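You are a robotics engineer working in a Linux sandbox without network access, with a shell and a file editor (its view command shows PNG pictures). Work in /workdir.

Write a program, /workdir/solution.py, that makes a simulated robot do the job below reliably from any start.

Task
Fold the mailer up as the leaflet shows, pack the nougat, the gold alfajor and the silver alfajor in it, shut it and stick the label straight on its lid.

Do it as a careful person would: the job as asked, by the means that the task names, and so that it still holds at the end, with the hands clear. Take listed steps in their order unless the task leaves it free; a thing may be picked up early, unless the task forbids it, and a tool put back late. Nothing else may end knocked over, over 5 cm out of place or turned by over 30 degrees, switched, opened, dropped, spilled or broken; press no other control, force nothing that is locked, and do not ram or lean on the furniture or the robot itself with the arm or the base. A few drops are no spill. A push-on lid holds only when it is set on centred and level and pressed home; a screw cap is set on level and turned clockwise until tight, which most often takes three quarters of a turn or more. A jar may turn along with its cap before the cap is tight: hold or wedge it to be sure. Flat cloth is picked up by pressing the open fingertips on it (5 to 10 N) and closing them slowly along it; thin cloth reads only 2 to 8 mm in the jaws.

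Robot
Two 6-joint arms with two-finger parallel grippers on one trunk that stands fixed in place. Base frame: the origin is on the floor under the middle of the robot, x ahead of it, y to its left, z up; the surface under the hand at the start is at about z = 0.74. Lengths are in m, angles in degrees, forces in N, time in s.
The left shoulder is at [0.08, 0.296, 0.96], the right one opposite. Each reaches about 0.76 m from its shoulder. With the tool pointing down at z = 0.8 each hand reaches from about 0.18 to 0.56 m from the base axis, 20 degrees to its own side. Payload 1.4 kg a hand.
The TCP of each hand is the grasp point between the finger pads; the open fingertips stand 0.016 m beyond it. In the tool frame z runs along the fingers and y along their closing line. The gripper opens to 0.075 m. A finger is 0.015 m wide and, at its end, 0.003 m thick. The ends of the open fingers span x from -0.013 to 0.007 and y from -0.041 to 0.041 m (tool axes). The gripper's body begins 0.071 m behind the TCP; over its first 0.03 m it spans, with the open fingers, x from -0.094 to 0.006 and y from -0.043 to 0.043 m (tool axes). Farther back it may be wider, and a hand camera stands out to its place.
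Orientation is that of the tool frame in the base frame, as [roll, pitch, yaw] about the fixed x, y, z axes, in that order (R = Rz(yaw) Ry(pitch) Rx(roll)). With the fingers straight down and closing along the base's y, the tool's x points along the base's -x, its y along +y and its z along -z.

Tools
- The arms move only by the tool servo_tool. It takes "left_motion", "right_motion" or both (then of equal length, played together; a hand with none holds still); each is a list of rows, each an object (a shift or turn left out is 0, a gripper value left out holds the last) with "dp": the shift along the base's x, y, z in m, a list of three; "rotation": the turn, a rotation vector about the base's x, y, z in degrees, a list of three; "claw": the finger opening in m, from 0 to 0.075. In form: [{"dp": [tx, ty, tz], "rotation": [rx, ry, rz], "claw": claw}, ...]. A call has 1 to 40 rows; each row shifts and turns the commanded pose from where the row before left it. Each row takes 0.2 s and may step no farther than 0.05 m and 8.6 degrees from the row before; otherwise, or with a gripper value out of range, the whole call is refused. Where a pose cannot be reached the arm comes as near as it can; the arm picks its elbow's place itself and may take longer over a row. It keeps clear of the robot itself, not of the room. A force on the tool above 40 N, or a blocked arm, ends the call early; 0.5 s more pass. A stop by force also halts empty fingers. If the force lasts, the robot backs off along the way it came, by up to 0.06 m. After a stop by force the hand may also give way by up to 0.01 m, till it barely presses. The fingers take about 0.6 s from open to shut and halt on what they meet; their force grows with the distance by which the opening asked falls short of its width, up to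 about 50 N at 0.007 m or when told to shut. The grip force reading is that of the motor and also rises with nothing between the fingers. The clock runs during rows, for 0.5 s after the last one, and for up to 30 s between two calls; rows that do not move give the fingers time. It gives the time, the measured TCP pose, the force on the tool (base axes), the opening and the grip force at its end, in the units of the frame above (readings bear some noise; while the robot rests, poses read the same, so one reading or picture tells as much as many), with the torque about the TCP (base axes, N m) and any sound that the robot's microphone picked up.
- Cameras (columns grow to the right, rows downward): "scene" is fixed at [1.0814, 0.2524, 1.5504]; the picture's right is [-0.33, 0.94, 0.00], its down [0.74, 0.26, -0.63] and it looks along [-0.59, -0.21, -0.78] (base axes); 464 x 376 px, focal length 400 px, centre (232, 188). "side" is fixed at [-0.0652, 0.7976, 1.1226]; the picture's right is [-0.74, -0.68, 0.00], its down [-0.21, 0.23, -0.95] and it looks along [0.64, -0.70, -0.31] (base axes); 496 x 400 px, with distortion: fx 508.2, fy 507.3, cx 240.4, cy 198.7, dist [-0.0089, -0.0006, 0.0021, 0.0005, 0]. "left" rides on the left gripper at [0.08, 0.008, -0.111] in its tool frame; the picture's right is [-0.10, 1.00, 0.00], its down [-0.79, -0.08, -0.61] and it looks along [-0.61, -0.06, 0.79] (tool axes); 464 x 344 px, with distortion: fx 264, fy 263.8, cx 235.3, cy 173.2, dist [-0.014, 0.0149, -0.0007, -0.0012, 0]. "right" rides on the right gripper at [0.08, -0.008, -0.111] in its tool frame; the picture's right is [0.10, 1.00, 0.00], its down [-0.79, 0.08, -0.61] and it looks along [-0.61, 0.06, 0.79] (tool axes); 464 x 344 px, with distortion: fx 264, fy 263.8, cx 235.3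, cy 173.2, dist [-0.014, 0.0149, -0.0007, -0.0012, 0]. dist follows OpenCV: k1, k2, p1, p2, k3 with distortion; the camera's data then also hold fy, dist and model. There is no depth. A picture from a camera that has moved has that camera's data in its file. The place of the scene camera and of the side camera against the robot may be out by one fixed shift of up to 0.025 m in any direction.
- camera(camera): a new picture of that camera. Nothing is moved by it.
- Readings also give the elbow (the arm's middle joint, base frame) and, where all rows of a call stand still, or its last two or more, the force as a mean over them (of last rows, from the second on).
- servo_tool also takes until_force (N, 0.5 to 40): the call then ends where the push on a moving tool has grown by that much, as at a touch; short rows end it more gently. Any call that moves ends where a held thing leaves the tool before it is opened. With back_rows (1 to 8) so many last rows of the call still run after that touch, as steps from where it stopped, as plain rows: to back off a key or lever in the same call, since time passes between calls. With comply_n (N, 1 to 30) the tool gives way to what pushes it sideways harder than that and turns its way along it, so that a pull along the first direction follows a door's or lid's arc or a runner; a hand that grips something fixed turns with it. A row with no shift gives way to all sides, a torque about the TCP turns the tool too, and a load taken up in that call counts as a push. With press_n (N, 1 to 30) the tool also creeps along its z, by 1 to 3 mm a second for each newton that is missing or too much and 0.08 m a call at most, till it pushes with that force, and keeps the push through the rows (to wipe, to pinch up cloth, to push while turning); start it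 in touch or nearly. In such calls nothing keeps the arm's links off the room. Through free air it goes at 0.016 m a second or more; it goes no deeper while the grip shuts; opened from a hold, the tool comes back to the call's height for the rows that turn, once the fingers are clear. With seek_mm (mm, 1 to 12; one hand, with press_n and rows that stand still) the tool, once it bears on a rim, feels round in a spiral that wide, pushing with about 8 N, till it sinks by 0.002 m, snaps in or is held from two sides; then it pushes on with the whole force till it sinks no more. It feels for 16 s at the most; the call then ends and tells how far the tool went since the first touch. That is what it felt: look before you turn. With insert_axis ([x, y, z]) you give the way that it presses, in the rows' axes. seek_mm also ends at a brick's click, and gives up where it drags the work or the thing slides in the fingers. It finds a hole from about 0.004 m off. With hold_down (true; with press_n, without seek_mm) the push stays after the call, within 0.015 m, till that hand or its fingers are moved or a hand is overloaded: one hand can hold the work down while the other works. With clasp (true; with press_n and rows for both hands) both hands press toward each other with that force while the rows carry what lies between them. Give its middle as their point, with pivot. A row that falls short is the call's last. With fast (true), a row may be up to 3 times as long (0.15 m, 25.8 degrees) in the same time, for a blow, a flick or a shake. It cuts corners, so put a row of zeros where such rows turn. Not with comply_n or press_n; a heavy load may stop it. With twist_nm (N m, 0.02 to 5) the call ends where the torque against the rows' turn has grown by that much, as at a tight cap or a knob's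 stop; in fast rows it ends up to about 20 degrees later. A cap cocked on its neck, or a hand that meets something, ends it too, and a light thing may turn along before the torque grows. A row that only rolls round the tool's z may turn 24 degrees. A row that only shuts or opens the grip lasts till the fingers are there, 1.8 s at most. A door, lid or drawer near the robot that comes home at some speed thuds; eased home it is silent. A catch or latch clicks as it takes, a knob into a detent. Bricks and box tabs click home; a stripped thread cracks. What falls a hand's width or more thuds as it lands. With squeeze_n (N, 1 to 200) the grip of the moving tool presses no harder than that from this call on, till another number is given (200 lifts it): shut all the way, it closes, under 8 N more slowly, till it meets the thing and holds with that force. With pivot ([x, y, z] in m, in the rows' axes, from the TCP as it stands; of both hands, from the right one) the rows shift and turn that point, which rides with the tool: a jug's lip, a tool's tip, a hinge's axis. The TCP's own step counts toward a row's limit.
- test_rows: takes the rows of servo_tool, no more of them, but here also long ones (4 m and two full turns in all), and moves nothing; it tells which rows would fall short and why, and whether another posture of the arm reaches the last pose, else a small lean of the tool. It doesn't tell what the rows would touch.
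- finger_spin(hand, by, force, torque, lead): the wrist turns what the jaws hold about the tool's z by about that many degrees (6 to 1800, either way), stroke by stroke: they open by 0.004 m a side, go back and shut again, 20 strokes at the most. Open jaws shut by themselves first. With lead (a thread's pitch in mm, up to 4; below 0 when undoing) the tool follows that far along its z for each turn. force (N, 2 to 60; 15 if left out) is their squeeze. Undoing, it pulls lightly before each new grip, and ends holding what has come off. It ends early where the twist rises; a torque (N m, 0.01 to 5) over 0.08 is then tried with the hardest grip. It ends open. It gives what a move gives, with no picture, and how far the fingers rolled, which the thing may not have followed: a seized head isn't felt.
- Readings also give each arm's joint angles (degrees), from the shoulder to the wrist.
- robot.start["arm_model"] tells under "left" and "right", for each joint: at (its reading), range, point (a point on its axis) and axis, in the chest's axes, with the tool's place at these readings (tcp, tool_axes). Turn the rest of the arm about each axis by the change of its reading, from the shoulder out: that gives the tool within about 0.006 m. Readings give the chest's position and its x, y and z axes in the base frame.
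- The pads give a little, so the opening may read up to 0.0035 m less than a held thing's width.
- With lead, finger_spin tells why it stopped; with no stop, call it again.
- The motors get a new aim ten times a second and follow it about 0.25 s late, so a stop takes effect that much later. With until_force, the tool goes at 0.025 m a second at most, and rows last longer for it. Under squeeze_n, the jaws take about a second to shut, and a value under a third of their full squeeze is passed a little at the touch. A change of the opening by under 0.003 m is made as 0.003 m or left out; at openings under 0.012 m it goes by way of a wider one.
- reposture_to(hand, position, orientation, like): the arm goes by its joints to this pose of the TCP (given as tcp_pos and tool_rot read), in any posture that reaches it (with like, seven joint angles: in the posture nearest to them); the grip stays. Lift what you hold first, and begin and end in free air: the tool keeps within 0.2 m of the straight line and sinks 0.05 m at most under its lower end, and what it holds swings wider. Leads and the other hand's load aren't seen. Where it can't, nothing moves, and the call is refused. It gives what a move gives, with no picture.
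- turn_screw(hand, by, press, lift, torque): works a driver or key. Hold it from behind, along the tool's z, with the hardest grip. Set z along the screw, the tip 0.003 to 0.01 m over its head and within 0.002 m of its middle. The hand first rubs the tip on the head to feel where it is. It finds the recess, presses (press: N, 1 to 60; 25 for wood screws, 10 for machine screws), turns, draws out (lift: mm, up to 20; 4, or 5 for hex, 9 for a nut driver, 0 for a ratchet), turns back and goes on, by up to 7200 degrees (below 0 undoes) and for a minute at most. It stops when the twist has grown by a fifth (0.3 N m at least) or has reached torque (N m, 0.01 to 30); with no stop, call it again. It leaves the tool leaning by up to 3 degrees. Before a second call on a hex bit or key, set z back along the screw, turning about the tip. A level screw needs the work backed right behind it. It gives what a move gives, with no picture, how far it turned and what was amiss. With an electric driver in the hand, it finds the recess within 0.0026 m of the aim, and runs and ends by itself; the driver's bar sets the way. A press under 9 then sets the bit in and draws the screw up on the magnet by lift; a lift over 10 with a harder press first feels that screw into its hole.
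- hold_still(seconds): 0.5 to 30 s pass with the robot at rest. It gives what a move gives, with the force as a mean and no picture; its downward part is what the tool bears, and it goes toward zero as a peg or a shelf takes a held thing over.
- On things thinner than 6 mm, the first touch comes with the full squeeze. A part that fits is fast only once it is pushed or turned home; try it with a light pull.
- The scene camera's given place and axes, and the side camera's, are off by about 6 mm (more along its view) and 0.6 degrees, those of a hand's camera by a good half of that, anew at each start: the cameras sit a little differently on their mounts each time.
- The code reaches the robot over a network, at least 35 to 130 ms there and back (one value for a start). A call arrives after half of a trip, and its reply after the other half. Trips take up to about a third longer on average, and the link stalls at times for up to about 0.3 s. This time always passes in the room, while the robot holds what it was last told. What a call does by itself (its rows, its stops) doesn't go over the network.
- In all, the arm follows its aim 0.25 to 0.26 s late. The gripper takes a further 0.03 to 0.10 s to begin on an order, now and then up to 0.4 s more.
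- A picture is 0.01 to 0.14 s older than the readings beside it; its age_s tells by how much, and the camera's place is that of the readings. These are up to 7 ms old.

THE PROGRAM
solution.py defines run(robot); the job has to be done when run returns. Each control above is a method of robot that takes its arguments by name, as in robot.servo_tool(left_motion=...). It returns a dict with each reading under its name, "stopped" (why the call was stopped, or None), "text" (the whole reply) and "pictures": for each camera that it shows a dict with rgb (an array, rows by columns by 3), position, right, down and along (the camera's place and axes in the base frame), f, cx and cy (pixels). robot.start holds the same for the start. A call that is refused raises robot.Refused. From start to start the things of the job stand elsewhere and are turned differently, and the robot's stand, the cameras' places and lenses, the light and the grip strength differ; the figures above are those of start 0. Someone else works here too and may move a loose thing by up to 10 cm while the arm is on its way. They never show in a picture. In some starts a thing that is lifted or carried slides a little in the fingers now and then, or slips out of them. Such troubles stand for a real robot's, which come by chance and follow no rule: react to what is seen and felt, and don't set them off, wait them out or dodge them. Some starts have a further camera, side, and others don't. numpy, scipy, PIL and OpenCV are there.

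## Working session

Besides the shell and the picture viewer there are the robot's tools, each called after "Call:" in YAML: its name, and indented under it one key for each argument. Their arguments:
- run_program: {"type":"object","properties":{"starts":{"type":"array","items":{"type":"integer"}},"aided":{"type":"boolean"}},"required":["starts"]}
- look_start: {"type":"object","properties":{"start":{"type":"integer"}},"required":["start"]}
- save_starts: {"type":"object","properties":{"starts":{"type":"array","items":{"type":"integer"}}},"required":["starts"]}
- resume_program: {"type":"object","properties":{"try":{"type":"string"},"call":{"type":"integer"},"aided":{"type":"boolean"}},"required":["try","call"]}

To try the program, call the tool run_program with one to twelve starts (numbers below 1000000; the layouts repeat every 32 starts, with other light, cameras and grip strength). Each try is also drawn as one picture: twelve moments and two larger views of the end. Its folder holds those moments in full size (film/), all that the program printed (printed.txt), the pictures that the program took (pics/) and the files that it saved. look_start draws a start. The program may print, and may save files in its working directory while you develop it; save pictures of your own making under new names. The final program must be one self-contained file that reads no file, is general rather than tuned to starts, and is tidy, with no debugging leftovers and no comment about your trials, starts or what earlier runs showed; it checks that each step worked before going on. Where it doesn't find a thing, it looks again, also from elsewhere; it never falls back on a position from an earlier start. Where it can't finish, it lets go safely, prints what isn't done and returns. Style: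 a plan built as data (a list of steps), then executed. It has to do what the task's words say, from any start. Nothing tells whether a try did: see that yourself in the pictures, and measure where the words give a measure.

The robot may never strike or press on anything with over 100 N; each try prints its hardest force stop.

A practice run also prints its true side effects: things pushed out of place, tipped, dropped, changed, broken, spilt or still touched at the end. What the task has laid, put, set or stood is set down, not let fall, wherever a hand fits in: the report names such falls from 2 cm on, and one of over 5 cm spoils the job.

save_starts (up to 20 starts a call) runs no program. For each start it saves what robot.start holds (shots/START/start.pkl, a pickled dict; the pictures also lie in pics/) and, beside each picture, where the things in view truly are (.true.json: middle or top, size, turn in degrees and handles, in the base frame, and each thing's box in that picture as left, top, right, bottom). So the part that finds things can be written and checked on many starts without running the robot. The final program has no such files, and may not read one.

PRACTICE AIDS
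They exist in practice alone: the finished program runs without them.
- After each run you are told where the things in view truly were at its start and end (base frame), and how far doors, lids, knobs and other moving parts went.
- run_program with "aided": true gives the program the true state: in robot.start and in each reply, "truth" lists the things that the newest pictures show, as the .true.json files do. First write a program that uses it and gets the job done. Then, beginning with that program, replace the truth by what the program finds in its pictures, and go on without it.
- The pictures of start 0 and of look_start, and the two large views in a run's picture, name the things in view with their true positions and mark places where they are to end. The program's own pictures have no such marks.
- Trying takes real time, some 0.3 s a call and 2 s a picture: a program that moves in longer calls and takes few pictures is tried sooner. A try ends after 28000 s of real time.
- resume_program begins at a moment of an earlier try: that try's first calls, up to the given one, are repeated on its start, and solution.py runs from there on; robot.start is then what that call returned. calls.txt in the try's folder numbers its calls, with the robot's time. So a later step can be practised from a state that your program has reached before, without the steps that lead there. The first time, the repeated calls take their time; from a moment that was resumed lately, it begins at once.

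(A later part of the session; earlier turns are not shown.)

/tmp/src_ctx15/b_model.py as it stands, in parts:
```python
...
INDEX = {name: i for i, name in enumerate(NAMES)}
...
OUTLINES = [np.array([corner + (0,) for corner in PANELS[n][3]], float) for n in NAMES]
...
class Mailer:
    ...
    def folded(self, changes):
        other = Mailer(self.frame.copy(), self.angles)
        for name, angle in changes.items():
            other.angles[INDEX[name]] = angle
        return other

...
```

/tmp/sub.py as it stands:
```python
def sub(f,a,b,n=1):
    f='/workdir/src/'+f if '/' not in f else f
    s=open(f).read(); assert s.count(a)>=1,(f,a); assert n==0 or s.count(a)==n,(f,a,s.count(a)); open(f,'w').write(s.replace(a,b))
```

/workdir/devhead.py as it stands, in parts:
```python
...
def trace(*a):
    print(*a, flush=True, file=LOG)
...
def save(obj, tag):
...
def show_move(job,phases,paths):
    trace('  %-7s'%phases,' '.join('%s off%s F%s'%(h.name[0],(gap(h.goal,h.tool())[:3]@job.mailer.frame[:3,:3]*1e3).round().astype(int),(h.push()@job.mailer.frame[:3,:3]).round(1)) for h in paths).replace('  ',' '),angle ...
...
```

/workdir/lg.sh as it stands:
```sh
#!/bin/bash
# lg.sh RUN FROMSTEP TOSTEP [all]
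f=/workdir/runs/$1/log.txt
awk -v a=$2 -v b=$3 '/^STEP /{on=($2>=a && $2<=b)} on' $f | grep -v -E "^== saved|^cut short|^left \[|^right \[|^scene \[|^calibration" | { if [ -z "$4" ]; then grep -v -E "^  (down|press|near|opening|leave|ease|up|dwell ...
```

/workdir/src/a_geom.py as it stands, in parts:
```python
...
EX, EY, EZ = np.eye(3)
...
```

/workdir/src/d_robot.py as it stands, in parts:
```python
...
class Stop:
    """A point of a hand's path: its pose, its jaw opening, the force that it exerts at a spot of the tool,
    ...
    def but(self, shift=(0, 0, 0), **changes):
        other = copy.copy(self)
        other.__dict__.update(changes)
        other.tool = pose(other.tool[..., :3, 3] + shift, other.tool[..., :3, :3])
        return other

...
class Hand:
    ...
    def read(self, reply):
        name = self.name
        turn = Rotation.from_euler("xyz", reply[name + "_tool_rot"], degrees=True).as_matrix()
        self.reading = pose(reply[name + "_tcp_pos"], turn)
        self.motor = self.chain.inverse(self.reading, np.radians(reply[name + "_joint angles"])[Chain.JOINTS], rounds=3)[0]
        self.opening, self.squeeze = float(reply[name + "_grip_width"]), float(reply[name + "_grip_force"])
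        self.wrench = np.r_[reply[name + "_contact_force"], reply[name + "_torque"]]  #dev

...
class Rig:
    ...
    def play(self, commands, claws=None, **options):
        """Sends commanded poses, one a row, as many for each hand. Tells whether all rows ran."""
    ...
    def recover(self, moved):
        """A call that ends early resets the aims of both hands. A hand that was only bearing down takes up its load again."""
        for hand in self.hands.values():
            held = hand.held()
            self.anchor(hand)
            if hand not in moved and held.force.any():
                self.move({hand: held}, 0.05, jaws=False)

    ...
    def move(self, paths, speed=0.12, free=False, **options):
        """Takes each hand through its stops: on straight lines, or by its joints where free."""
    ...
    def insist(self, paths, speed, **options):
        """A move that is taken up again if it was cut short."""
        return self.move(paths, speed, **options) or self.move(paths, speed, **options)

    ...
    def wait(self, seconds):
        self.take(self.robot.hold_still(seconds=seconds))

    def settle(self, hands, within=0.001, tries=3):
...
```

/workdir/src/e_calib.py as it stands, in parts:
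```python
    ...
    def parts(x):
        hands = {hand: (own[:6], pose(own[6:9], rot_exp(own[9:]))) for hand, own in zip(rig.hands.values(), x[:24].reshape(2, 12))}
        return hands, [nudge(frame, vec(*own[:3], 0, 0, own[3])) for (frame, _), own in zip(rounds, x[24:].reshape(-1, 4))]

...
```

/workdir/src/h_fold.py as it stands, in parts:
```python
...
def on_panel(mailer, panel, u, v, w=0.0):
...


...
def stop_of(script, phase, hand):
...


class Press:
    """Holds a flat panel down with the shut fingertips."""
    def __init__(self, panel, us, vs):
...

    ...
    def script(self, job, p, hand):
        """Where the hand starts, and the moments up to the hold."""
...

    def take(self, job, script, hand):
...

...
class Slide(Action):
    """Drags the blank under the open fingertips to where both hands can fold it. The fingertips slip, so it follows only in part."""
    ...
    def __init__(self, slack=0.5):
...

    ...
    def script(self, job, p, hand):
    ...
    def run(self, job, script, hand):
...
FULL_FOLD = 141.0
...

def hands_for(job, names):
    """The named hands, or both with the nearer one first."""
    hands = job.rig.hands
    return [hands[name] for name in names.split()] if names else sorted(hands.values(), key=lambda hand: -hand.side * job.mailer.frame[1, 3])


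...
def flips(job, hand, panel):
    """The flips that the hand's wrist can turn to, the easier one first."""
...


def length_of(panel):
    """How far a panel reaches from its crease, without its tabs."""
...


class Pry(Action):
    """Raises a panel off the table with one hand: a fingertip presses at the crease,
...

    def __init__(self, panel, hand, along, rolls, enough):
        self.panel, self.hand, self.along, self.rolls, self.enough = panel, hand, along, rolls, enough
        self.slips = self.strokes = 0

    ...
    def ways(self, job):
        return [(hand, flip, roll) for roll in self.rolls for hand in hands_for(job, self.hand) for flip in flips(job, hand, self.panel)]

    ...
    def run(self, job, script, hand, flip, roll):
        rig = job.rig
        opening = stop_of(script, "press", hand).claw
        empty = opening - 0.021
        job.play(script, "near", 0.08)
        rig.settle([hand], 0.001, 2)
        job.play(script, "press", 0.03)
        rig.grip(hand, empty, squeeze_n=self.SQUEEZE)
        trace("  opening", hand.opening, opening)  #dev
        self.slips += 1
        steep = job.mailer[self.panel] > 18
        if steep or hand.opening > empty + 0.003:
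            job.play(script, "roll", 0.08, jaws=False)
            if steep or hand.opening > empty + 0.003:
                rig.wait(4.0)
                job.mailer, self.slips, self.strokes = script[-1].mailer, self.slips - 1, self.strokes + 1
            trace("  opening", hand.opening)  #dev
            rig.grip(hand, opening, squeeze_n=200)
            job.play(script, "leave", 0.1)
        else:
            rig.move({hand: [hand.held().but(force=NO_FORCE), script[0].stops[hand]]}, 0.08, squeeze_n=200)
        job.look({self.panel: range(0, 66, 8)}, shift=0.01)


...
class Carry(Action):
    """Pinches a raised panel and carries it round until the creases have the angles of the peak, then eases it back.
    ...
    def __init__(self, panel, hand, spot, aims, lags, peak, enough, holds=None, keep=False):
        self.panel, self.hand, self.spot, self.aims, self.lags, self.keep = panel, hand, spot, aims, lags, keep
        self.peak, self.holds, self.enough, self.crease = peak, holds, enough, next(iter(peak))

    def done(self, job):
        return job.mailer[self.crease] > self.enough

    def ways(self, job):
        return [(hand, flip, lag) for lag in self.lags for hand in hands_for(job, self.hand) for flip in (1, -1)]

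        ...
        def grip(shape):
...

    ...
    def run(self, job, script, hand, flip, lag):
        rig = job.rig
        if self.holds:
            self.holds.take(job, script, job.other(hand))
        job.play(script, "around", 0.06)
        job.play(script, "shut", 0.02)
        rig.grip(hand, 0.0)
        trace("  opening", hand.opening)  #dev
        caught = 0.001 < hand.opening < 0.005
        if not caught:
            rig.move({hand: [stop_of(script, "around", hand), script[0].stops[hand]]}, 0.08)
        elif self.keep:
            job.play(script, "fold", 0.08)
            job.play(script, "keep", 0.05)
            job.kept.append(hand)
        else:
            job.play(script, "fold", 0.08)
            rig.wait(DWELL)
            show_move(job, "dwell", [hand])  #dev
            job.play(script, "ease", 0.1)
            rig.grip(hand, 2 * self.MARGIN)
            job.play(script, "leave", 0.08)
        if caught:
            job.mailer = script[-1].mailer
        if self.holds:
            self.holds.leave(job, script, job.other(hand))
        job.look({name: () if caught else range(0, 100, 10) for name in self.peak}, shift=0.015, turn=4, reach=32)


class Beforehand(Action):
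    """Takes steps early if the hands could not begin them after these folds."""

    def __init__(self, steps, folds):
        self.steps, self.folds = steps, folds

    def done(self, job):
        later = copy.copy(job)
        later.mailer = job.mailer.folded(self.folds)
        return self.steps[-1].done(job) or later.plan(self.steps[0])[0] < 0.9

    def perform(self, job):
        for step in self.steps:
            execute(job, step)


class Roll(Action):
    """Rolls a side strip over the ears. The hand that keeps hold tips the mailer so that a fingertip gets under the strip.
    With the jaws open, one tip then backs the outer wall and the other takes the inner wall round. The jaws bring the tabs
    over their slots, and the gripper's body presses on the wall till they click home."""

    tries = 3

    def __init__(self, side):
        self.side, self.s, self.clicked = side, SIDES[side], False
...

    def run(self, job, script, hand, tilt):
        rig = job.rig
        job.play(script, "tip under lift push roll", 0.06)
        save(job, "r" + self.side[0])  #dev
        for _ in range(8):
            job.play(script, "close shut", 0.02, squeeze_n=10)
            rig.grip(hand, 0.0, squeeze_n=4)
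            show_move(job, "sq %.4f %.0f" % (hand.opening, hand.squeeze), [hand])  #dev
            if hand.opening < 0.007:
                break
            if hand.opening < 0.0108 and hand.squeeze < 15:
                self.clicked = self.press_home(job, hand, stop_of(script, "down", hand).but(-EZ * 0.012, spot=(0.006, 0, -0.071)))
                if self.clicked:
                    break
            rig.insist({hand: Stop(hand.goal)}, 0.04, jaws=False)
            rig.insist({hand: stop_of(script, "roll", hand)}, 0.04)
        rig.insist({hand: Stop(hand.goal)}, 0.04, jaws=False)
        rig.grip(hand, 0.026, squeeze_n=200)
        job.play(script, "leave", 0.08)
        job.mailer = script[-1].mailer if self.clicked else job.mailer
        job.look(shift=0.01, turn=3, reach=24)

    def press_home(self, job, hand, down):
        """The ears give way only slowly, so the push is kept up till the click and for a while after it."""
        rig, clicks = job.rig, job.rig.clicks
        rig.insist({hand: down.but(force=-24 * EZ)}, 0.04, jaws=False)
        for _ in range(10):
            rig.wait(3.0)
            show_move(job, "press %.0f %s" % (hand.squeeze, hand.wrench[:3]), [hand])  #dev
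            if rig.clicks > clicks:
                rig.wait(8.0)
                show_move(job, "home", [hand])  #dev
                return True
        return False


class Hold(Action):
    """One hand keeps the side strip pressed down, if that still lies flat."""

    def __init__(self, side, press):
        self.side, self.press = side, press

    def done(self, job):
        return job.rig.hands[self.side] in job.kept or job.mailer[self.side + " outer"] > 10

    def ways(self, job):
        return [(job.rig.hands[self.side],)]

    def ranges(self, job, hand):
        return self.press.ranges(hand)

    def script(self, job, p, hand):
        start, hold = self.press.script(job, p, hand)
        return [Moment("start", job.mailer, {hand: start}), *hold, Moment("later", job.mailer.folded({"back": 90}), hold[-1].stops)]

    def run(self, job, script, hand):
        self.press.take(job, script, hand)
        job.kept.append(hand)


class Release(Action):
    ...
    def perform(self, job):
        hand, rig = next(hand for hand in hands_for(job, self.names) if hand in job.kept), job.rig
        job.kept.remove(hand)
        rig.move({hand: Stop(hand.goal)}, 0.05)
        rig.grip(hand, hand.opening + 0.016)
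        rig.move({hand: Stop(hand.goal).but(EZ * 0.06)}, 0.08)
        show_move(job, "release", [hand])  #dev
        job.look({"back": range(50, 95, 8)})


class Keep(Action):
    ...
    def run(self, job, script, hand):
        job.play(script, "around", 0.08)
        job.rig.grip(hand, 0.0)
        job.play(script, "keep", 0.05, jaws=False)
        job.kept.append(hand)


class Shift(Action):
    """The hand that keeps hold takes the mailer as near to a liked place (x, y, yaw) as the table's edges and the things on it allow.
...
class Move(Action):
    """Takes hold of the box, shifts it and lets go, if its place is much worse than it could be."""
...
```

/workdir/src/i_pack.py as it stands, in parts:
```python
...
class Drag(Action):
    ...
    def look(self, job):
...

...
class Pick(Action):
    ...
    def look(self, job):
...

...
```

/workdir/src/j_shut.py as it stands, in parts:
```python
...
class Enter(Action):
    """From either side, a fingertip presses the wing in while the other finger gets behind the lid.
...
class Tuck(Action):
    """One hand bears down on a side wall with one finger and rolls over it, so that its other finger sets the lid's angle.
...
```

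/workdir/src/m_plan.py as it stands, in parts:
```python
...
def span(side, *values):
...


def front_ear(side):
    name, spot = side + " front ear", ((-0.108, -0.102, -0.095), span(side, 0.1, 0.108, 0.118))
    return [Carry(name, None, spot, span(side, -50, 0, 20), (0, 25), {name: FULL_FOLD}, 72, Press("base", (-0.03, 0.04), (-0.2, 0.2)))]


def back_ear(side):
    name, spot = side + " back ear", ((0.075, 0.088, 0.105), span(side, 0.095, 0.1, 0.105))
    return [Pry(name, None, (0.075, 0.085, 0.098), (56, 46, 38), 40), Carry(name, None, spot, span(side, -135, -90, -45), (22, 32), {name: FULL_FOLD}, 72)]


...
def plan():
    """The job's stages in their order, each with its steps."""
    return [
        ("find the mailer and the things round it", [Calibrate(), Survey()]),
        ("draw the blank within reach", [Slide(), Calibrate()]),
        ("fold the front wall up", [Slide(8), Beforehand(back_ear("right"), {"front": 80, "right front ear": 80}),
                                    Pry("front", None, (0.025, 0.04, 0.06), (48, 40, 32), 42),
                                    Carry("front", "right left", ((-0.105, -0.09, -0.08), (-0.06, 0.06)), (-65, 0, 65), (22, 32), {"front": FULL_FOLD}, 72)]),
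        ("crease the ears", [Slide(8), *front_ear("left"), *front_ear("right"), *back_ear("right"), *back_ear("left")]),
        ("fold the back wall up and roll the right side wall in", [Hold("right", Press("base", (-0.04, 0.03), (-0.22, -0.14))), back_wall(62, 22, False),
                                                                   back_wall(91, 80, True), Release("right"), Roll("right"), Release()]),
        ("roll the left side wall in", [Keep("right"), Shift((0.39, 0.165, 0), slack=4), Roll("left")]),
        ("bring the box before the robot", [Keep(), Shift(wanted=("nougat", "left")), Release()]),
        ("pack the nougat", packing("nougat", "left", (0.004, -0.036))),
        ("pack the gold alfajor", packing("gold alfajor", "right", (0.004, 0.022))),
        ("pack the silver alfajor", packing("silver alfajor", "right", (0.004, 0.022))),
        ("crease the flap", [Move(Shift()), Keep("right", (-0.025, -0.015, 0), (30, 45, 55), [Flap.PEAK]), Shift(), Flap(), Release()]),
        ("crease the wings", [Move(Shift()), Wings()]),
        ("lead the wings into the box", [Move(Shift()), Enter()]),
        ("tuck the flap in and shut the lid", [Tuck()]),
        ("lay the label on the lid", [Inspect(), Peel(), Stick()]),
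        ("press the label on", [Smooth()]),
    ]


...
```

```bash
cd /workdir && cp -r src /tmp/src_ctx16 && python3 - <<'EOF'
exec(open('/tmp/sub.py').read())
# nearest hand first
sub('h_fold.py','''def hands_for(job, names):
    """The named hands, or both with the nearer one first."""
    hands = job.rig.hands
    return [hands[name] for name in names.split()] if names else sorted(hands.values(), key=lambda hand: -hand.side * job.mailer.frame[1, 3])
''','''def hands_for(job, names, panel="base"):
    """The named hands, or both, with the one nearer to the panel first."""
    hands, middle = job.rig.hands, on_panel(job.mailer, panel, *OUTLINES[INDEX[panel]].mean(0))
    return [hands[name] for name in names.split()] if names else sorted(hands.values(), key=lambda hand: -hand.side * middle[1])
''')
sub('h_fold.py','for hand in hands_for(job, self.hand) for flip in flips(job, hand, self.panel)]','for hand in hands_for(job, None, self.panel) for flip in flips(job, hand, self.panel)]')
sub('h_fold.py','''    def __init__(self, panel, hand, along, rolls, enough):
        self.panel, self.hand, self.along, self.rolls, self.enough = panel, hand, along, rolls, enough''','''    def __init__(self, panel, along, rolls, enough):
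        self.panel, self.along, self.rolls, self.enough = panel, along, rolls, enough''')
sub('h_fold.py','for hand in hands_for(job, self.hand) for flip in (1, -1)]','for hand in hands_for(job, self.hand, self.panel) for flip in (1, -1)]')
sub('h_fold.py','''        empty = opening - 0.021
''','''        empty = min(opening, length_of(self.panel) * math.cos(math.radians(job.mailer[self.panel])) + 0.011) - 0.021
''')
# Carry: only a caught panel counts
sub('h_fold.py','''        self.peak, self.holds, self.enough, self.crease = peak, holds, enough, next(iter(peak))

    def done(self, job):
        return job.mailer[self.crease] > self.enough
''','''        self.peak, self.holds, self.enough, self.crease, self.caught = peak, holds, enough, next(iter(peak)), False

    def done(self, job):
        return self.caught and job.mailer[self.crease] > self.enough
''')
sub('h_fold.py','''        caught = 0.001 < hand.opening < 0.005
        if not caught:''','''        self.caught = 0.001 < hand.opening < 0.005
        if not self.caught:''')
sub('h_fold.py','''        if caught:
            job.mailer = script[-1].mailer
        if self.holds:''','''        if self.caught:
            job.mailer = script[-1].mailer
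        if self.holds:''')
sub('h_fold.py','() if caught else range','() if self.caught else range')
s=open('src/h_fold.py').read(); a=s.index('class Beforehand'); b=s.index('class Roll'); open('src/h_fold.py','w').write(s[:a]+s[b:])
s=open('src/h_fold.py').read(); a=s.index('    def run(self, job, script, hand, tilt):'); b=s.index('class Hold(')
open('src/h_fold.py','w').write(s[:a]+'''    def run(self, job, script, hand, tilt):
        rig, clicks = job.rig, job.rig.clicks
        for phases, again in (("tip under lift", "lift"), ("push roll", "roll")):
            if not job.play(script, phases, 0.06):
                job.play(script, again, 0.06)
        save(job, "r" + self.side[0])  #dev
        presses = 0
        for _ in range(20):
            job.play(script, "close shut", 0.02, squeeze_n=10)
            rig.grip(hand, 0.0, squeeze_n=4)
            show_move(job, "sq %.4f %.0f" % (hand.opening, hand.squeeze), [hand])  #dev
            if 0.007 < hand.opening < 0.0108 and hand.squeeze < 15:
                self.press_home(job, hand, stop_of(script, "down", hand).but(-EZ * 0.012, spot=(0.006, 0, -0.071)), clicks)
                presses += 1
            rig.insist({hand: Stop(hand.goal)}, 0.04, jaws=False)
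            if hand.opening < 0.007 or presses > 4 or presses and rig.clicks > clicks:
                break
            rig.insist({hand: stop_of(script, "roll", hand)}, 0.04)
        self.clicked = rig.clicks > clicks
        rig.grip(hand, 0.026, squeeze_n=200)
        job.play(script, "leave", 0.08)
        job.mailer = script[-1].mailer if self.clicked else job.mailer.folded(dict.fromkeys(self.parts[:3], 45))
        job.look({} if self.clicked else dict.fromkeys(self.parts[:3], range(0, 95, 15)), shift=0.01, turn=3, reach=24)

    def press_home(self, job, hand, down, clicks):
        """The ears give way only slowly, so the push is kept up till the click and for a while after it."""
        rig = job.rig
        for force in (24, 22, 19):
            if rig.move({hand: down.but(force=-force * EZ)}, 0.04, jaws=False):
                break
        for seconds in range(3, 33, 3):
            rig.wait(3.0)
            show_move(job, "press %.0f %s" % (hand.squeeze, hand.wrench[:3]), [hand])  #dev
            if rig.clicks > clicks:
                rig.wait(min(8.0 + 2 * seconds, 30.0))
                show_move(job, "home", [hand])  #dev
                return


'''+s[b:])
sub('h_fold.py','''        job.rig.grip(hand, 0.0)
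        job.play(script, "keep", 0.05, jaws=False)''','''        job.rig.grip(hand, 0.0, squeeze_n=13)
        job.play(script, "keep", 0.05, jaws=False)
        trace("  keep", hand.opening, hand.squeeze)  #dev''')
sub('h_fold.py','rig.grip(hand, hand.opening + 0.016)','rig.grip(hand, hand.opening + 0.016, squeeze_n=200)')
sub('d_robot.py','''        self.take(self.robot.hold_still(seconds=seconds))
''','''        if self.take(self.robot.hold_still(seconds=seconds))["stopped"]:
            self.recover(())
''')
sub('m_plan.py','Pry(name, None, (0.075','Pry(name, (0.075')
sub('m_plan.py','''        ("fold the front wall up", [Slide(8), Beforehand(back_ear("right"), {"front": 80, "right front ear": 80}),
                                    Pry("front", None, (0.025, 0.04, 0.06), (48, 40, 32), 42),
''','''        ("crease the back wall's ears", [Slide(8), *back_ear("right"), *back_ear("left")]),
        ("fold the front wall up", [Slide(8), Pry("front", (0.025, 0.04, 0.06), (48, 40, 32), 42),
''')
sub('m_plan.py','''("crease the ears", [Slide(8), *front_ear("left"), *front_ear("right"), *back_ear("right"), *back_ear("left")]),''','''("turn its ears in", [Slide(8), front_ear("left"), front_ear("right")]),''')
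sub('m_plan.py','''    return [Carry(name, None, spot, span(side, -50, 0, 20), (0, 25), {name: FULL_FOLD}, 72, Press("base", (-0.03, 0.04), (-0.2, 0.2)))]''','''    return Carry(name, None, spot, span(side, -50, 0, 20), (0, 25), {name: FULL_FOLD}, 72, Press("base", (-0.03, 0.04), (-0.2, 0.2)))''')
sub('m_plan.py','''        ("lead the wings into the box", [Move(Shift()), Enter()]),
        ("tuck the flap in and shut the lid", [Tuck()]),
''','''        ("lead the wings and the flap into the box and shut the lid", [Move(Shift()), Enter(), Tuck()]),
''')
EOF
cat src/i_pack.py src/k_label.py; cat exp/drive.py exp/steps.py
```

```text
# ---------------------------------------------------------------- packing

GENTLE = 3.5


def grasp(hand, thing, centre, turn, pitch):
    """The stop with the open jaws round a thing, if that lay at this centre."""
    heading = bearing(hand, centre) + turn
    axes = facing(heading if thing.round else heading + wrap(yaw_of(thing.frame) - heading, 180), pitch)
    tool = tool_at(centre, axes, vec(-0.002, 0, TIP - 0.004))
    tool[..., 2, 3] = tool_at(EZ * (TABLE + 0.003), axes, vec(0.007, 0, TIP))[..., 2, 3]
    return Stop(tool, min(0.075, 2 * thing.halves[1] + 0.024), touch=("table",))


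class Drag(Action):
    """Draws a thing that the jaws cannot get at to a better place, under a fingertip."""

    tries, PRESS = 6, 3.5
    WAYS = np.array([rot(EZ, turn) @ EX * length for turn in range(0, 360, 15) for length in (0.04, 0.08, 0.12, 0.17)])

    def __init__(self, name, side):
        self.name, self.side, self.ignores = name, side, (name,)

    def done(self, job):
        return self.name not in job.things or job.plan(Pick(self.name, self.side))[0] < 0.7

    def ways(self, job):
        """The shifts that leave the thing best within reach and clear of all else."""
        hand, thing, solids = job.rig.hands[self.side], job.things[self.name], job.solids(self.ignores)
        path = thing.frame[:3, 3] + np.multiply.outer(np.linspace(0, 1, 6), self.WAYS)
        clear = distances(path, {**solids, **solids_of(job.mailer)}).min(-1) - thing.halves[0]
        reach = np.linalg.norm((path[-1] - hand.chain.points[0])[:, :2], axis=1)
        tight = judge([Moment("later", job.mailer, {hand: grasp(hand, thing, path[-1], np.arange(-100, 101, 20)[:, None], 31)})], solids, ())[1].min(0)
        cost = ((reach - 0.43) / 0.15) ** 2 + 6 * tight + 5 * np.linalg.norm(self.WAYS, axis=1) + (np.maximum(0.06 - job.inside(path[-1]), 0) / 0.01) ** 2
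        cost += (np.maximum(0.06 - clear[-1], 0) / 0.03) ** 2 + 100 * (clear < np.minimum(clear[0], 0.015) - 0.001).any(0)
        return [(hand, way) for way in self.WAYS[np.argsort(cost)[:3]]]

    def ranges(self, job, *way):
        return {"turn": (-100, 100), "lean": (10, 35, 64)}

    def look(self, job):
        job.find(self.name)

    def script(self, job, p, hand, way):
        thing = job.things[self.name]
        top = apply(thing.frame, EZ * thing.halves[2])
        axes = rot(rot(EZ, bearing(hand, top)) @ EY, -p["lean"]) @ facing(bearing(hand, top) + p["turn"])
        down = Stop(tool_at(top, axes, foremost(axes, -EZ)), 0.0, -self.PRESS * EZ)
        pulling = down.but(force=self.PRESS * (0.5 * unit(way) - EZ))
        there = pulling.but(way)
        stops = [("start", down.but(EZ * 0.05, force=NO_FORCE)), ("near", down.but(EZ * 0.008, force=NO_FORCE)), ("press", down.but(force=NO_FORCE)),
                 ("press", down), ("drag", pulling), ("drag", pulling.but(way / 2)), ("drag", there),
                 ("leave", there.but(force=NO_FORCE)), ("leave", there.but(EZ * 0.06, force=NO_FORCE))]
        return [Moment(phase, job.mailer, {hand: stop}) for phase, stop in stops]

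    def run(self, job, script, hand, way):
        job.play(script, "near", 0.08)
        job.rig.settle([hand], 0.0015, 2)
        job.play(script, "press", 0.02)
        job.play(script, "drag", 0.04)
        job.play(script, "leave", 0.08)
        job.find(self.name)


class Pick(Action):
    """Takes a thing off the table with a gentle grip."""

    tries = 3

    def __init__(self, name, side):
        self.name, self.side, self.ignores = name, side, (name,)

    def done(self, job):
        return self.name not in job.things

    def ways(self, job):
        return [(job.rig.hands[self.side],)]

    def ranges(self, job, hand):
        return {"turn": (-110, 110), "pitch": (24, 34, 38)}

    def look(self, job):
        job.find(self.name)

    def script(self, job, p, hand):
        thing = job.things[self.name]
        around = grasp(hand, thing, thing.frame[:3, 3], p["turn"], p["pitch"])
        held = around.but(claw=2 * thing.halves[1])
        stops = [("start", around.but(EZ * 0.06)), ("near", around.but(EZ * 0.022)), ("around", around), ("lift", held.but(EZ * 0.01)), ("lift", held.but(EZ * 0.1))]
        return [Moment(phase, job.mailer, {hand: stop}) for phase, stop in stops]

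    def run(self, job, script, hand):
        thing, rig = job.things[self.name], job.rig
        job.play(script, "near", 0.08)
        rig.settle([hand], 0.0015, 2)
        job.play(script, "around", 0.04)
        rig.grip(hand, 0.0, squeeze_n=GENTLE)
        grip = inv(hand.tool()) @ thing.frame
        grip[1, 3] = 0
        trace("  opening", hand.opening, hand.squeeze)  #dev
        if thing.fits(hand.opening) and not job.play(script, "lift", 0.08, jaws=False):
            rig.wait(2.0)
        if thing.fits(hand.opening):
            hand.carries, hand.grip = job.things.pop(self.name), grip
        else:
            rig.grip(hand, 0.075, squeeze_n=200)
            rig.move({hand: script[0].stops[hand]}, 0.08)


class Put(Action):
    """Sets the thing that a hand carries down in the box."""

    def __init__(self, name, side, place):
        self.name, self.side, self.place = name, side, pose((*place, 0))

    def done(self, job):
        return self.name in job.packed

    def ways(self, job):
        return [(job.rig.hands[self.side],)]

    def ranges(self, job, hand):
        taken = math.degrees(math.acos(-hand.grip[2, 2]))
        return {"heading": (-20, 0, 20) if hand.carries.round else (-4, 0, 4), "pitch": (taken - 8, taken, taken + 8), "roll": (-10, 0, 10)}

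    def script(self, job, p, hand):
        thing, frame = hand.carries, job.mailer.frame
        axes, place = facing(yaw_of(frame) + p["heading"], p["pitch"], p["roll"]), job.rest(thing, self.place)[:3, 3]
        slanted = np.abs((axes @ hand.grip[:3, :3])[..., 2, :]) @ thing.halves - thing.halves[2]
        tool = tool_at(apply(frame, place) + scaled(slanted + 0.002, EZ), axes, hand.grip[:3, 3])
        down = Stop(tool, 2 * thing.halves[1], touch=("base", *job.packed))
        loose, out = down.but(claw=down.claw + 0.008), apply(frame, (-0.01, 0.5 * place[1], 0.115)) - apply(frame, place)
        stops = [("start", down.but(out)), ("down", down.but(EZ * 0.05)), ("down", down.but(EZ * 0.012)), ("set", down), ("open", loose),
                 ("leave", loose.but(EZ * 0.025)), ("leave", loose.but(out))]
        return [Moment(phase, job.mailer, {hand: stop}) for phase, stop in stops]

    def run(self, job, script, hand):
        done = job.play(script, "down", 0.06, jaws=False)
        job.check_grip(hand, done)
        job.rig.settle([hand], 0.0015, 2)
        job.play(script, "set", 0.03, jaws=False)
        job.packed[self.name], hand.carries = Thing(self.name, job.rest(hand.carries, inv(job.mailer.frame) @ hand.tool() @ hand.grip)), None
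        job.rig.grip(hand, stop_of(script, "open", hand).claw, squeeze_n=200)
        job.play(script, "leave", 0.06)


# ---------------------------------------------------------------- the label
# Its x points from the end that the fingers hold to the far one.

LABEL_OVER_BOX = LOOKS["label"]._replace(ground="bare", turns=(-12, 0, 12))
UPRIGHT_RANGES = {"heading": (-140, 140), "pitch": (-10, 10, 32), "roll": (-28, 0, 28)}
LAYING_RANGES = {"slope": (6, 8, 22), **UPRIGHT_RANGES}


def upright(job, p):
    return facing(yaw_of(job.mailer.frame) + p["heading"], p["pitch"], p["roll"])


def label_place(mailer, turn):
    return mailer.frame @ pose((0.002, -0.021, HEIGHT + CARD / 2), rot(EZ, turn))


def dab(point, axes):
    """The shut fingertips press the label on at a point."""
    spot = foremost(axes, -EZ)
    return Stop(tool_at(point, axes, spot), 0.0, -6 * EZ, ("lid",), spot)


def laying(job, p, hand, grip, turn):
    """The moments in which a label, held with this grip, is laid on the lid and held down while the fingers leave it."""
    place, other, axes = label_place(job.mailer, turn), job.other(hand), upright(job, p)
    held = Stop(place @ turn_about(EX * LABEL_LENGTH / 2, EY, p["slope"]) @ np.linalg.inv(grip), 0.0, touch=("lid", "front"))
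    loose, down = held.but(EZ * 0.003, claw=0.008), dab(apply(place, EX * (LABEL_LENGTH / 2 - 0.013)), axes)
    light, watching = down.but(force=NO_FORCE), Stop(looking_at(place[:3, 3] + EZ * 0.05, axes, 0.11, 0.3), 0.0)
    stops = [("start", {hand: held.but(EZ * 0.045), other: watching}), ("near", {hand: held.but(EZ * 0.03), other: light.but(EZ * 0.075)}),
             ("near", {hand: held.but(EZ * 0.014), other: light.but(EZ * 0.03)}), ("lay", {hand: held}), ("press", {other: light}), ("press", {other: down}),
             ("loose", {hand: loose}), ("out", {hand: loose.back(0.045)}), ("leave", {other: light}), ("leave", {other: light.but(EZ * 0.04)})]
    return [Moment(phase, job.mailer, stop) for phase, stop in stops]


def label_holder(job):
    return next((hand for hand in job.rig.hands.values() if hand.carries), None)


class Inspect(Action):
    """Takes a close look at the label on its feeder."""

    seen = False

    def done(self, job):
        return self.seen

    def ways(self, job):
        return [(job.rig.right,), (job.rig.left,)]

    def ranges(self, job, hand):
        return UPRIGHT_RANGES

    def look(self, job):
        pass

    def script(self, job, p, hand):
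        return [Moment("start", job.mailer, {hand: Stop(looking_at(job.label[:3, 3], upright(job, p), 0.11, 0.3), 0.0)})]

    def run(self, job, script, hand):
        job.find("label")
        self.seen = True


class Peel(Action):
    """Pinches the end of the label that juts out from the feeder, with a grip that also serves to lay it, and lifts it off."""

    tries, bite = 4, 0.015
    name = "label"  #dev

    def done(self, job):
        return label_holder(job) is not None

    def ways(self, job):
        return [(hand, flip, turn) for hand in (job.rig.right, job.rig.left) for turn in (0, 180) for flip in (1, -1)]

    def ranges(self, job, *way):
        return {"aim": (-92, 92), "dip": (6, 8, 30), "v": (-0.015, 0, 0.015), **LAYING_RANGES}

    def held(self, p, flip, dip):
        """The tool's pose in the label's frame."""
        tip = np.stack(np.broadcast_arrays(self.bite - LABEL_LENGTH / 2 - 0.007 * np.abs(np.sin(np.radians(p["aim"]))), p["v"], 0), -1)
        return tool_at(tip, rot(EZ, p["aim"]) @ rot(EY, dip) @ np.array([flip * EY, flip * EZ, EX]).T, EZ * TIP)

    def script(self, job, p, hand, flip, turn):
        around = Stop(job.label @ self.held(p, flip, p["dip"]), 0.018 + 0.035 * np.tan(np.radians(p["dip"])), touch=("label feeder",))
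        shut, along = around.but(claw=0.0), job.label[:3, 0]
        stops = [("start", around.but(-along * 0.03)), ("around", around), ("shut", shut), ("lift", shut.but(EZ * 0.02 - along * 0.003)), ("lift", shut.but(EZ * 0.07 - along * 0.015))]
        later = laying(job, p, hand, np.linalg.inv(self.held(p, flip, 0 * p["dip"])), turn)
        return [Moment(phase, job.mailer, {hand: stop}) for phase, stop in stops] + [Moment("later", job.mailer, later[k].stops) for k in (0, 3, 5, 7)]

    def run(self, job, script, hand, flip, turn):
        rig, label, around = job.rig, Thing("label", job.label), stop_of(script, "around", hand)
        for back in (0, 0.004, 0.008):
            rig.move({hand: around.but(-job.label[:3, 0] * back)}, 0.04)
            rig.settle([hand], 0.001, 2)
            rig.move({hand: Stop(hand.goal, 0.0)}, 0.02, rest=5)
            trace("  opening", hand.opening)  #dev
            if hand.opening < 0.0012:
                break
            rig.grip(hand, around.claw)
        grip = inv(hand.tool()) @ job.label
        bend = np.cross(grip[:3, 2], EY * np.sign(grip[1, 2]))
        grip = turn_about(EZ * TIP, bend, math.degrees(math.asin(np.linalg.norm(bend)))) @ grip
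        if label.fits(hand.opening):
            job.play(script, "lift", 0.04, jaws=False)
        if label.fits(hand.opening):
            hand.carries, hand.grip = label, pose(grip[:3, 3] * (1, 0, 1), grip[:3, :3])
        else:
            rig.grip(hand, around.claw)
            rig.move({hand: script[0].stops[hand]}, 0.04)
            self.bite += 0.002
            Inspect().perform(job)


class Stick(Action):
    """Lays the label on the lid. The other hand holds its far end down while the fingers let go of the near one."""

    name = "label"  #dev

    def done(self, job):
        return label_holder(job) is None

    def ways(self, job):
        return [(label_holder(job), turn) for turn in (0, 180)]

    def ranges(self, job, *way):
        return LAYING_RANGES

    def look(self, job):
        job.look()
        hand = label_holder(job)
        score, found = spot(job.views(), LABEL_OVER_BOX, hand.tool() @ hand.grip, (0.02, 0.02))
        show_find(job, "label", score, found)  #dev
        if score > job.SURE:
            hand.grip = inv(hand.tool()) @ found

    def script(self, job, p, hand, turn):
        return laying(job, p, hand, hand.grip, turn)

    def run(self, job, script, hand, turn):
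        rig = job.rig
        job.play(script, "near", 0.06)
        rig.settle([hand], 0.001, 3)
        job.play(script, "lay", 0.02)
        job.play(script, "press", 0.03)
        rig.wait(1.0)
        job.play(script, "loose", 0.02)
        job.play(script, "out", 0.03)
        hand.carries = None
        job.play(script, "leave", 0.06)


class Smooth(Action):
    """Presses the label on all over with a fingertip, after a look at how it lies."""

    DABS = [(0, 0), (-0.017, 0), (0.017, 0), (0.034, 0.019), (0, 0.019), (-0.034, 0.019), (-0.034, -0.019), (0, -0.019), (0.034, -0.019)]
    place, pressed = None, False
    name = "label"  #dev

    def done(self, job):
        return self.pressed

    def ways(self, job):
        return [(job.rig.left,), (job.rig.right,)]

    def ranges(self, job, hand):
        return UPRIGHT_RANGES

    def look(self, job):
        job.look()
        score, found = spot(job.views(), LABEL_OVER_BOX, label_place(job.mailer, 0), (0.025, 0.04))
        show_find(job, "label", score, found)  #dev
        self.place = found if score > job.SURE else None

    def script(self, job, p, hand):
        place, axes = label_place(job.mailer, 0) if self.place is None else self.place, upright(job, p)
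        stops = [("start", Stop(looking_at(label_place(job.mailer, 0)[:3, 3], axes, 0.11, 0.3), 0.0))]
        for u, v in self.DABS:
            down = dab(apply(place, (u, v, 0)), axes)
            light = down.but(force=NO_FORCE)
            stops += [("dab", stop) for stop in (light.but(EZ * 0.015), light, down, down, down, light, light.but(EZ * 0.015))]
        return [Moment(phase, job.mailer, {hand: stop}) for phase, stop in stops + [("dab", light.but(EZ * 0.06))]]

    def run(self, job, script, hand):
        if self.place is None:
            return
        job.play(script, "dab", 0.045)
        askew = wrap(yaw_of(self.place) - yaw_of(job.mailer.frame), 180)
        self.pressed = True
        if abs(askew) > 6:
            print(f"The label lies {abs(askew):.0f} degrees askew.")
FORCE=globals().get('FORCE',())
def run(robot):
    global LOG
    LOG=open('log.txt','w'); cv2.setNumThreads(1)
    STEPS=all_steps(); BEGIN=[]
    for _,steps in plan(): BEGIN+=[len(BEGIN)]*len(steps)
    if FROM is None:
        job=Job(Rig(Counted(robot))); k=0
    else:
        job=load(robot,'/workdir/runs/%s_start%d/state_%s.pkl'%(FROM[0],start_number(),FROM[1])); k=globals().get('FIRST') or int(FROM[1].rstrip('x'))
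    if globals().get('PARK'): job.park(); save(job,'parked')
    mishaps={}; again=False
    while k<min(UNTIL,len(STEPS)):
        WATCH[:]=[getattr(STEPS[k],'name','')]; trace('STEP',k,type(STEPS[k]).__name__)
        try:
            if again: again=False; start_over(job)
            if k in FORCE: STEPS[k].done(job); STEPS[k].perform(job)
            execute(job,STEPS[k])
        except Unfinished as e:
            trace('UNFINISHED',k,e); print('UNFINISHED',k,type(STEPS[k]).__name__,e); save(job,'u%d'%k)
            mishaps[BEGIN[k]]=mishaps.get(BEGIN[k],0)+1
            if mishaps[BEGIN[k]]<3: k=BEGIN[k]; again=True; continue
            shots(job); break
        except Exception:
            import traceback; trace(traceback.format_exc()); print(traceback.format_exc()[-700:]); shots(job); break
        k+=1; save(job,str(k))
    if k==len(STEPS): stand_clear(job); shots(job)
    print('reached',k,'sim %.0f real %.0f cpu %.0f'%(job.rig.reply['time'],time.time()-T0,time.process_time()))
def all_steps(): return [step for _,steps in plan() for step in steps]
```

```bash
cd /workdir && for s in 193 194 197 202; do ./lg.sh 075_start$s 48 48 all | grep -v test_rows | sed -E 's/ (Lfe|Rfe|Lbe|Rbe|Lt|Rt|Li|Ri|Lo|Ro|f|b) ?[0-9]+(\/[0-9?]+)?//g' | tail -7 | cut -c1-150; done; ./lg.sh 075_start197 35 37 all | grep -v test_rows | cut -c1-170 | head -30
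```

```text
  enter   l off[ 2 3 -3] F[-0.2 1.2 4.4] r off[-1 -3 -2] F[ -1.3  1. -15.2] lid65 Rlidw89 flap119 M[0.431, 0.013] -1
  out     l off[ 0 -1 -2] F[-1.4 1.1 1.8] r off[-1 -3 -3] F[ -1.3  1. -15.1] lid66 Rlidw89 flap106 M[0.431, 0.013] -1
 L err -0.7 0.2 0.5 lid 66/66 flap 107/106 Llidw 88/? Rlidw 89/89
  shut    r off[ 0 -2 -3] F[ 1.4  0.9 -11.2] lid91 Rlidw89 flap88 M[0.431, 0.013] -1
  dwell   r off[ 0 -2 -3] F[ 1.3  1. -11.2] lid92 Rlidw89 flap88 M[0.431, 0.013] -1
  leave   r off[3 1 2] F[1.2 0.6 2.3] lid92 Rlidw89 flap88 M[0.431, 0.013] -1
 L err 0.2 0.4 -0.1 lid 87/92 Llidw 88/? Rlidw 89/89
  enter   l off[ 2 3 -3] F[ 1.4 -0.1 2.8] r off[-2 -4 -3] F[ -1.4  1.4 -14.9] lid66 Rlidw89 flap121 M[0.422, 0.013] -5
  out     l off[2 0 1] F[-0.5 0.4 0.8] r off[-2 -5 -3] F[ -2.  1.5 -15.1] lid67 Rlidw89 flap106 M[0.422, 0.013] -5
 L err -1.0 0.5 0.0 lid 68/67 flap 104/106 Llidw 87/? Rlidw 89/89
  shut    r off[-2 -5 -4] F[ 0.2  0.6 -12.7] lid91 Rlidw89 flap88 M[0.422, 0.013] -5
  dwell   r off[-1 -5 -4] F[ 0.3  0.8 -12.3] lid92 Rlidw89 flap88 M[0.422, 0.013] -5
  leave   r off[ 0 -2 0] F[-0. -0. -0.2] lid92 Rlidw89 flap88 M[0.422, 0.013] -5
 L err -0.5 0.4 -0.3 lid 90/92 Llidw 87/? Rlidw 89/89
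  enter   r off[ 1 -5 -2] F[1.8 0. 1.4] l off[-1 -1 0] F[ -2.  -0.4 -16.4] Llidw89 lid66 flap120 M[0.437, 0.019] -1
  out     r off[1 0 1] F[-0. -0.3 -0.1] l off[ 0 -1 0] F[ -1.2 -0.5 -14.9] Llidw89 lid66 flap106 M[0.437, 0.019] -1
 L err 0.6 -0.2 0.3 lid 65/66 flap 106/106 Llidw 87/89 Rlidw 89/?
  shut    l off[-1 -1 -1] F[ 0.1  0.5 -14.6] Llidw88 lid92 flap88 M[0.437, 0.019] -1
  dwell   l off[-1 0 -1] F[ 0.1  0.5 -14.6] Llidw88 lid92 flap88 M[0.437, 0.019] -1
  leave   l off[0 0 2] F[ 0.3 -0.1 -0.5] Llidw88 lid92 flap88 M[0.437, 0.019] -1
 L err 2.2 0.2 0.9 lid 89/92 Llidw 87/88 Rlidw 89/?
  enter   l off[ 1 5 -3] F[0.8 0.5 3.2] r off[-6 -3 -4] F[ -2.6  0.9 -15.5] lid66 Rlidw89 flap119 M[0.421, 0.01] -2
  out     l off[ 1 2 -1] F[-1.  0.7 1.5] r off[-5 -2 -4] F[ -2.3  1. -14. ] Llidw89 lid67 Rlidw89 flap105 M[0.421, 0.01] -2
 L err 0.0 -0.7 0.7 lid 68/67 flap 106/105 Llidw 88/89 Rlidw 89/89
  shut    r off[-4 -3 -4] F[ -0.1  0.4 -12.9] Llidw89 lid90 Rlidw89 flap89 M[0.421, 0.01] -2
  dwell   r off[-4 -3 -4] F[ -0.2  0.6 -12.7] Llidw89 lid91 Rlidw89 flap89 M[0.422, 0.01] -2
  leave   r off[0 0 3] F[-0. -0.2 -1.1] lid91 Rlidw89 flap89 M[0.422, 0.01] -2
 L err -0.4 -0.5 0.0 lid 87/91 Llidw 88/? Rlidw 89/89
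STEP 35 Move
shift 0.7 0.7 [ 0.43  0.03 -4.  ]
STEP 36 Drag
PLAN Pick silver alfajor ['right'] worst 0.00 1 turn=1.15 pitch=34 call 479
STEP 37 Pick
PLAN Pick silver alfajor ['right'] worst 0.00 1 turn=42.3 pitch=34 call 479
  seek silver alfajor 0.61 [ 0.419 -0.286] 0 err [ -9. -12.] 0
  near    r off[1 1 2] F[ 0.3 -0.1 -0.5] Ri96 Rt83 silv[0.425, -0.28, 0.749] M[0.433, 0.022] -5
  around  r off[-1 0 0] F[0.1 0.2 0.1] Ri96 Rt83 silv[0.425, -0.28, 0.749] M[0.433, 0.022] -5
  opening 0.0 46.5
PLAN Pick silver alfajor ['right'] worst 0.00 1 turn=-25.3 pitch=34 call 490
  seek silver alfajor 0.60 [ 0.432 -0.266] 0 err [-12.  -2.] 0
  near    r off[1 0 2] F[ 1. -0.1 -1.1] Ri96 Rt83 silv[0.441, -0.27, 0.749] M[0.433, 0.022] -5
  around  r off[-1 0 1] F[ 0.9 -0. -1.6] Ri96 Rt83 silv[0.441, -0.27, 0.749] M[0.433, 0.022] -5
  opening 0.0503 6.8
   [501 servo_tool] stopped in row 4 (right hand): the held thing left the tool; the commanded pose is now the measured one
  lift    r off[0 1 0] F[ 3.4 -1.5 -6.8] Ri96 Rt83 silv[0.442, -0.275, 0.749] M[0.433, 0.022] -5
PLAN Pick silver alfajor ['right'] worst 0.00 1 turn=69.7 pitch=34 call 506
  seek silver alfajor 0.51 [ 0.441 -0.281] 0 err [ -4. -12.] 0
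  near    r off[-1 0 -1] F[ 0.3 -0.2 0.2] Ri96 Rt83 silv[0.442, -0.275, 0.749] M[0.433, 0.022] -5
  around  r off[0 0 0] F[ 0.2 0. -0.4] Ri96 Rt83 silv[0.442, -0.275, 0.749] M[0.433, 0.022] -5
  opening 0.0 16.5
UNFINISHED 37 the step Pick did not work
STEP 35 Move
 L err -0.6 1.2 0.6 Rt 90/83
shift 0.7 0.7 [ 0.43  0.03 -4.  ]
STEP 36 Drag
PLAN Pick silver alfajor ['right'] worst 0.00 1 turn=19.7 pitch=34 call 523
STEP 37 Pick
PLAN Pick silver alfajor ['right'] worst 0.00 1 turn=51.9 pitch=34 call 523
```

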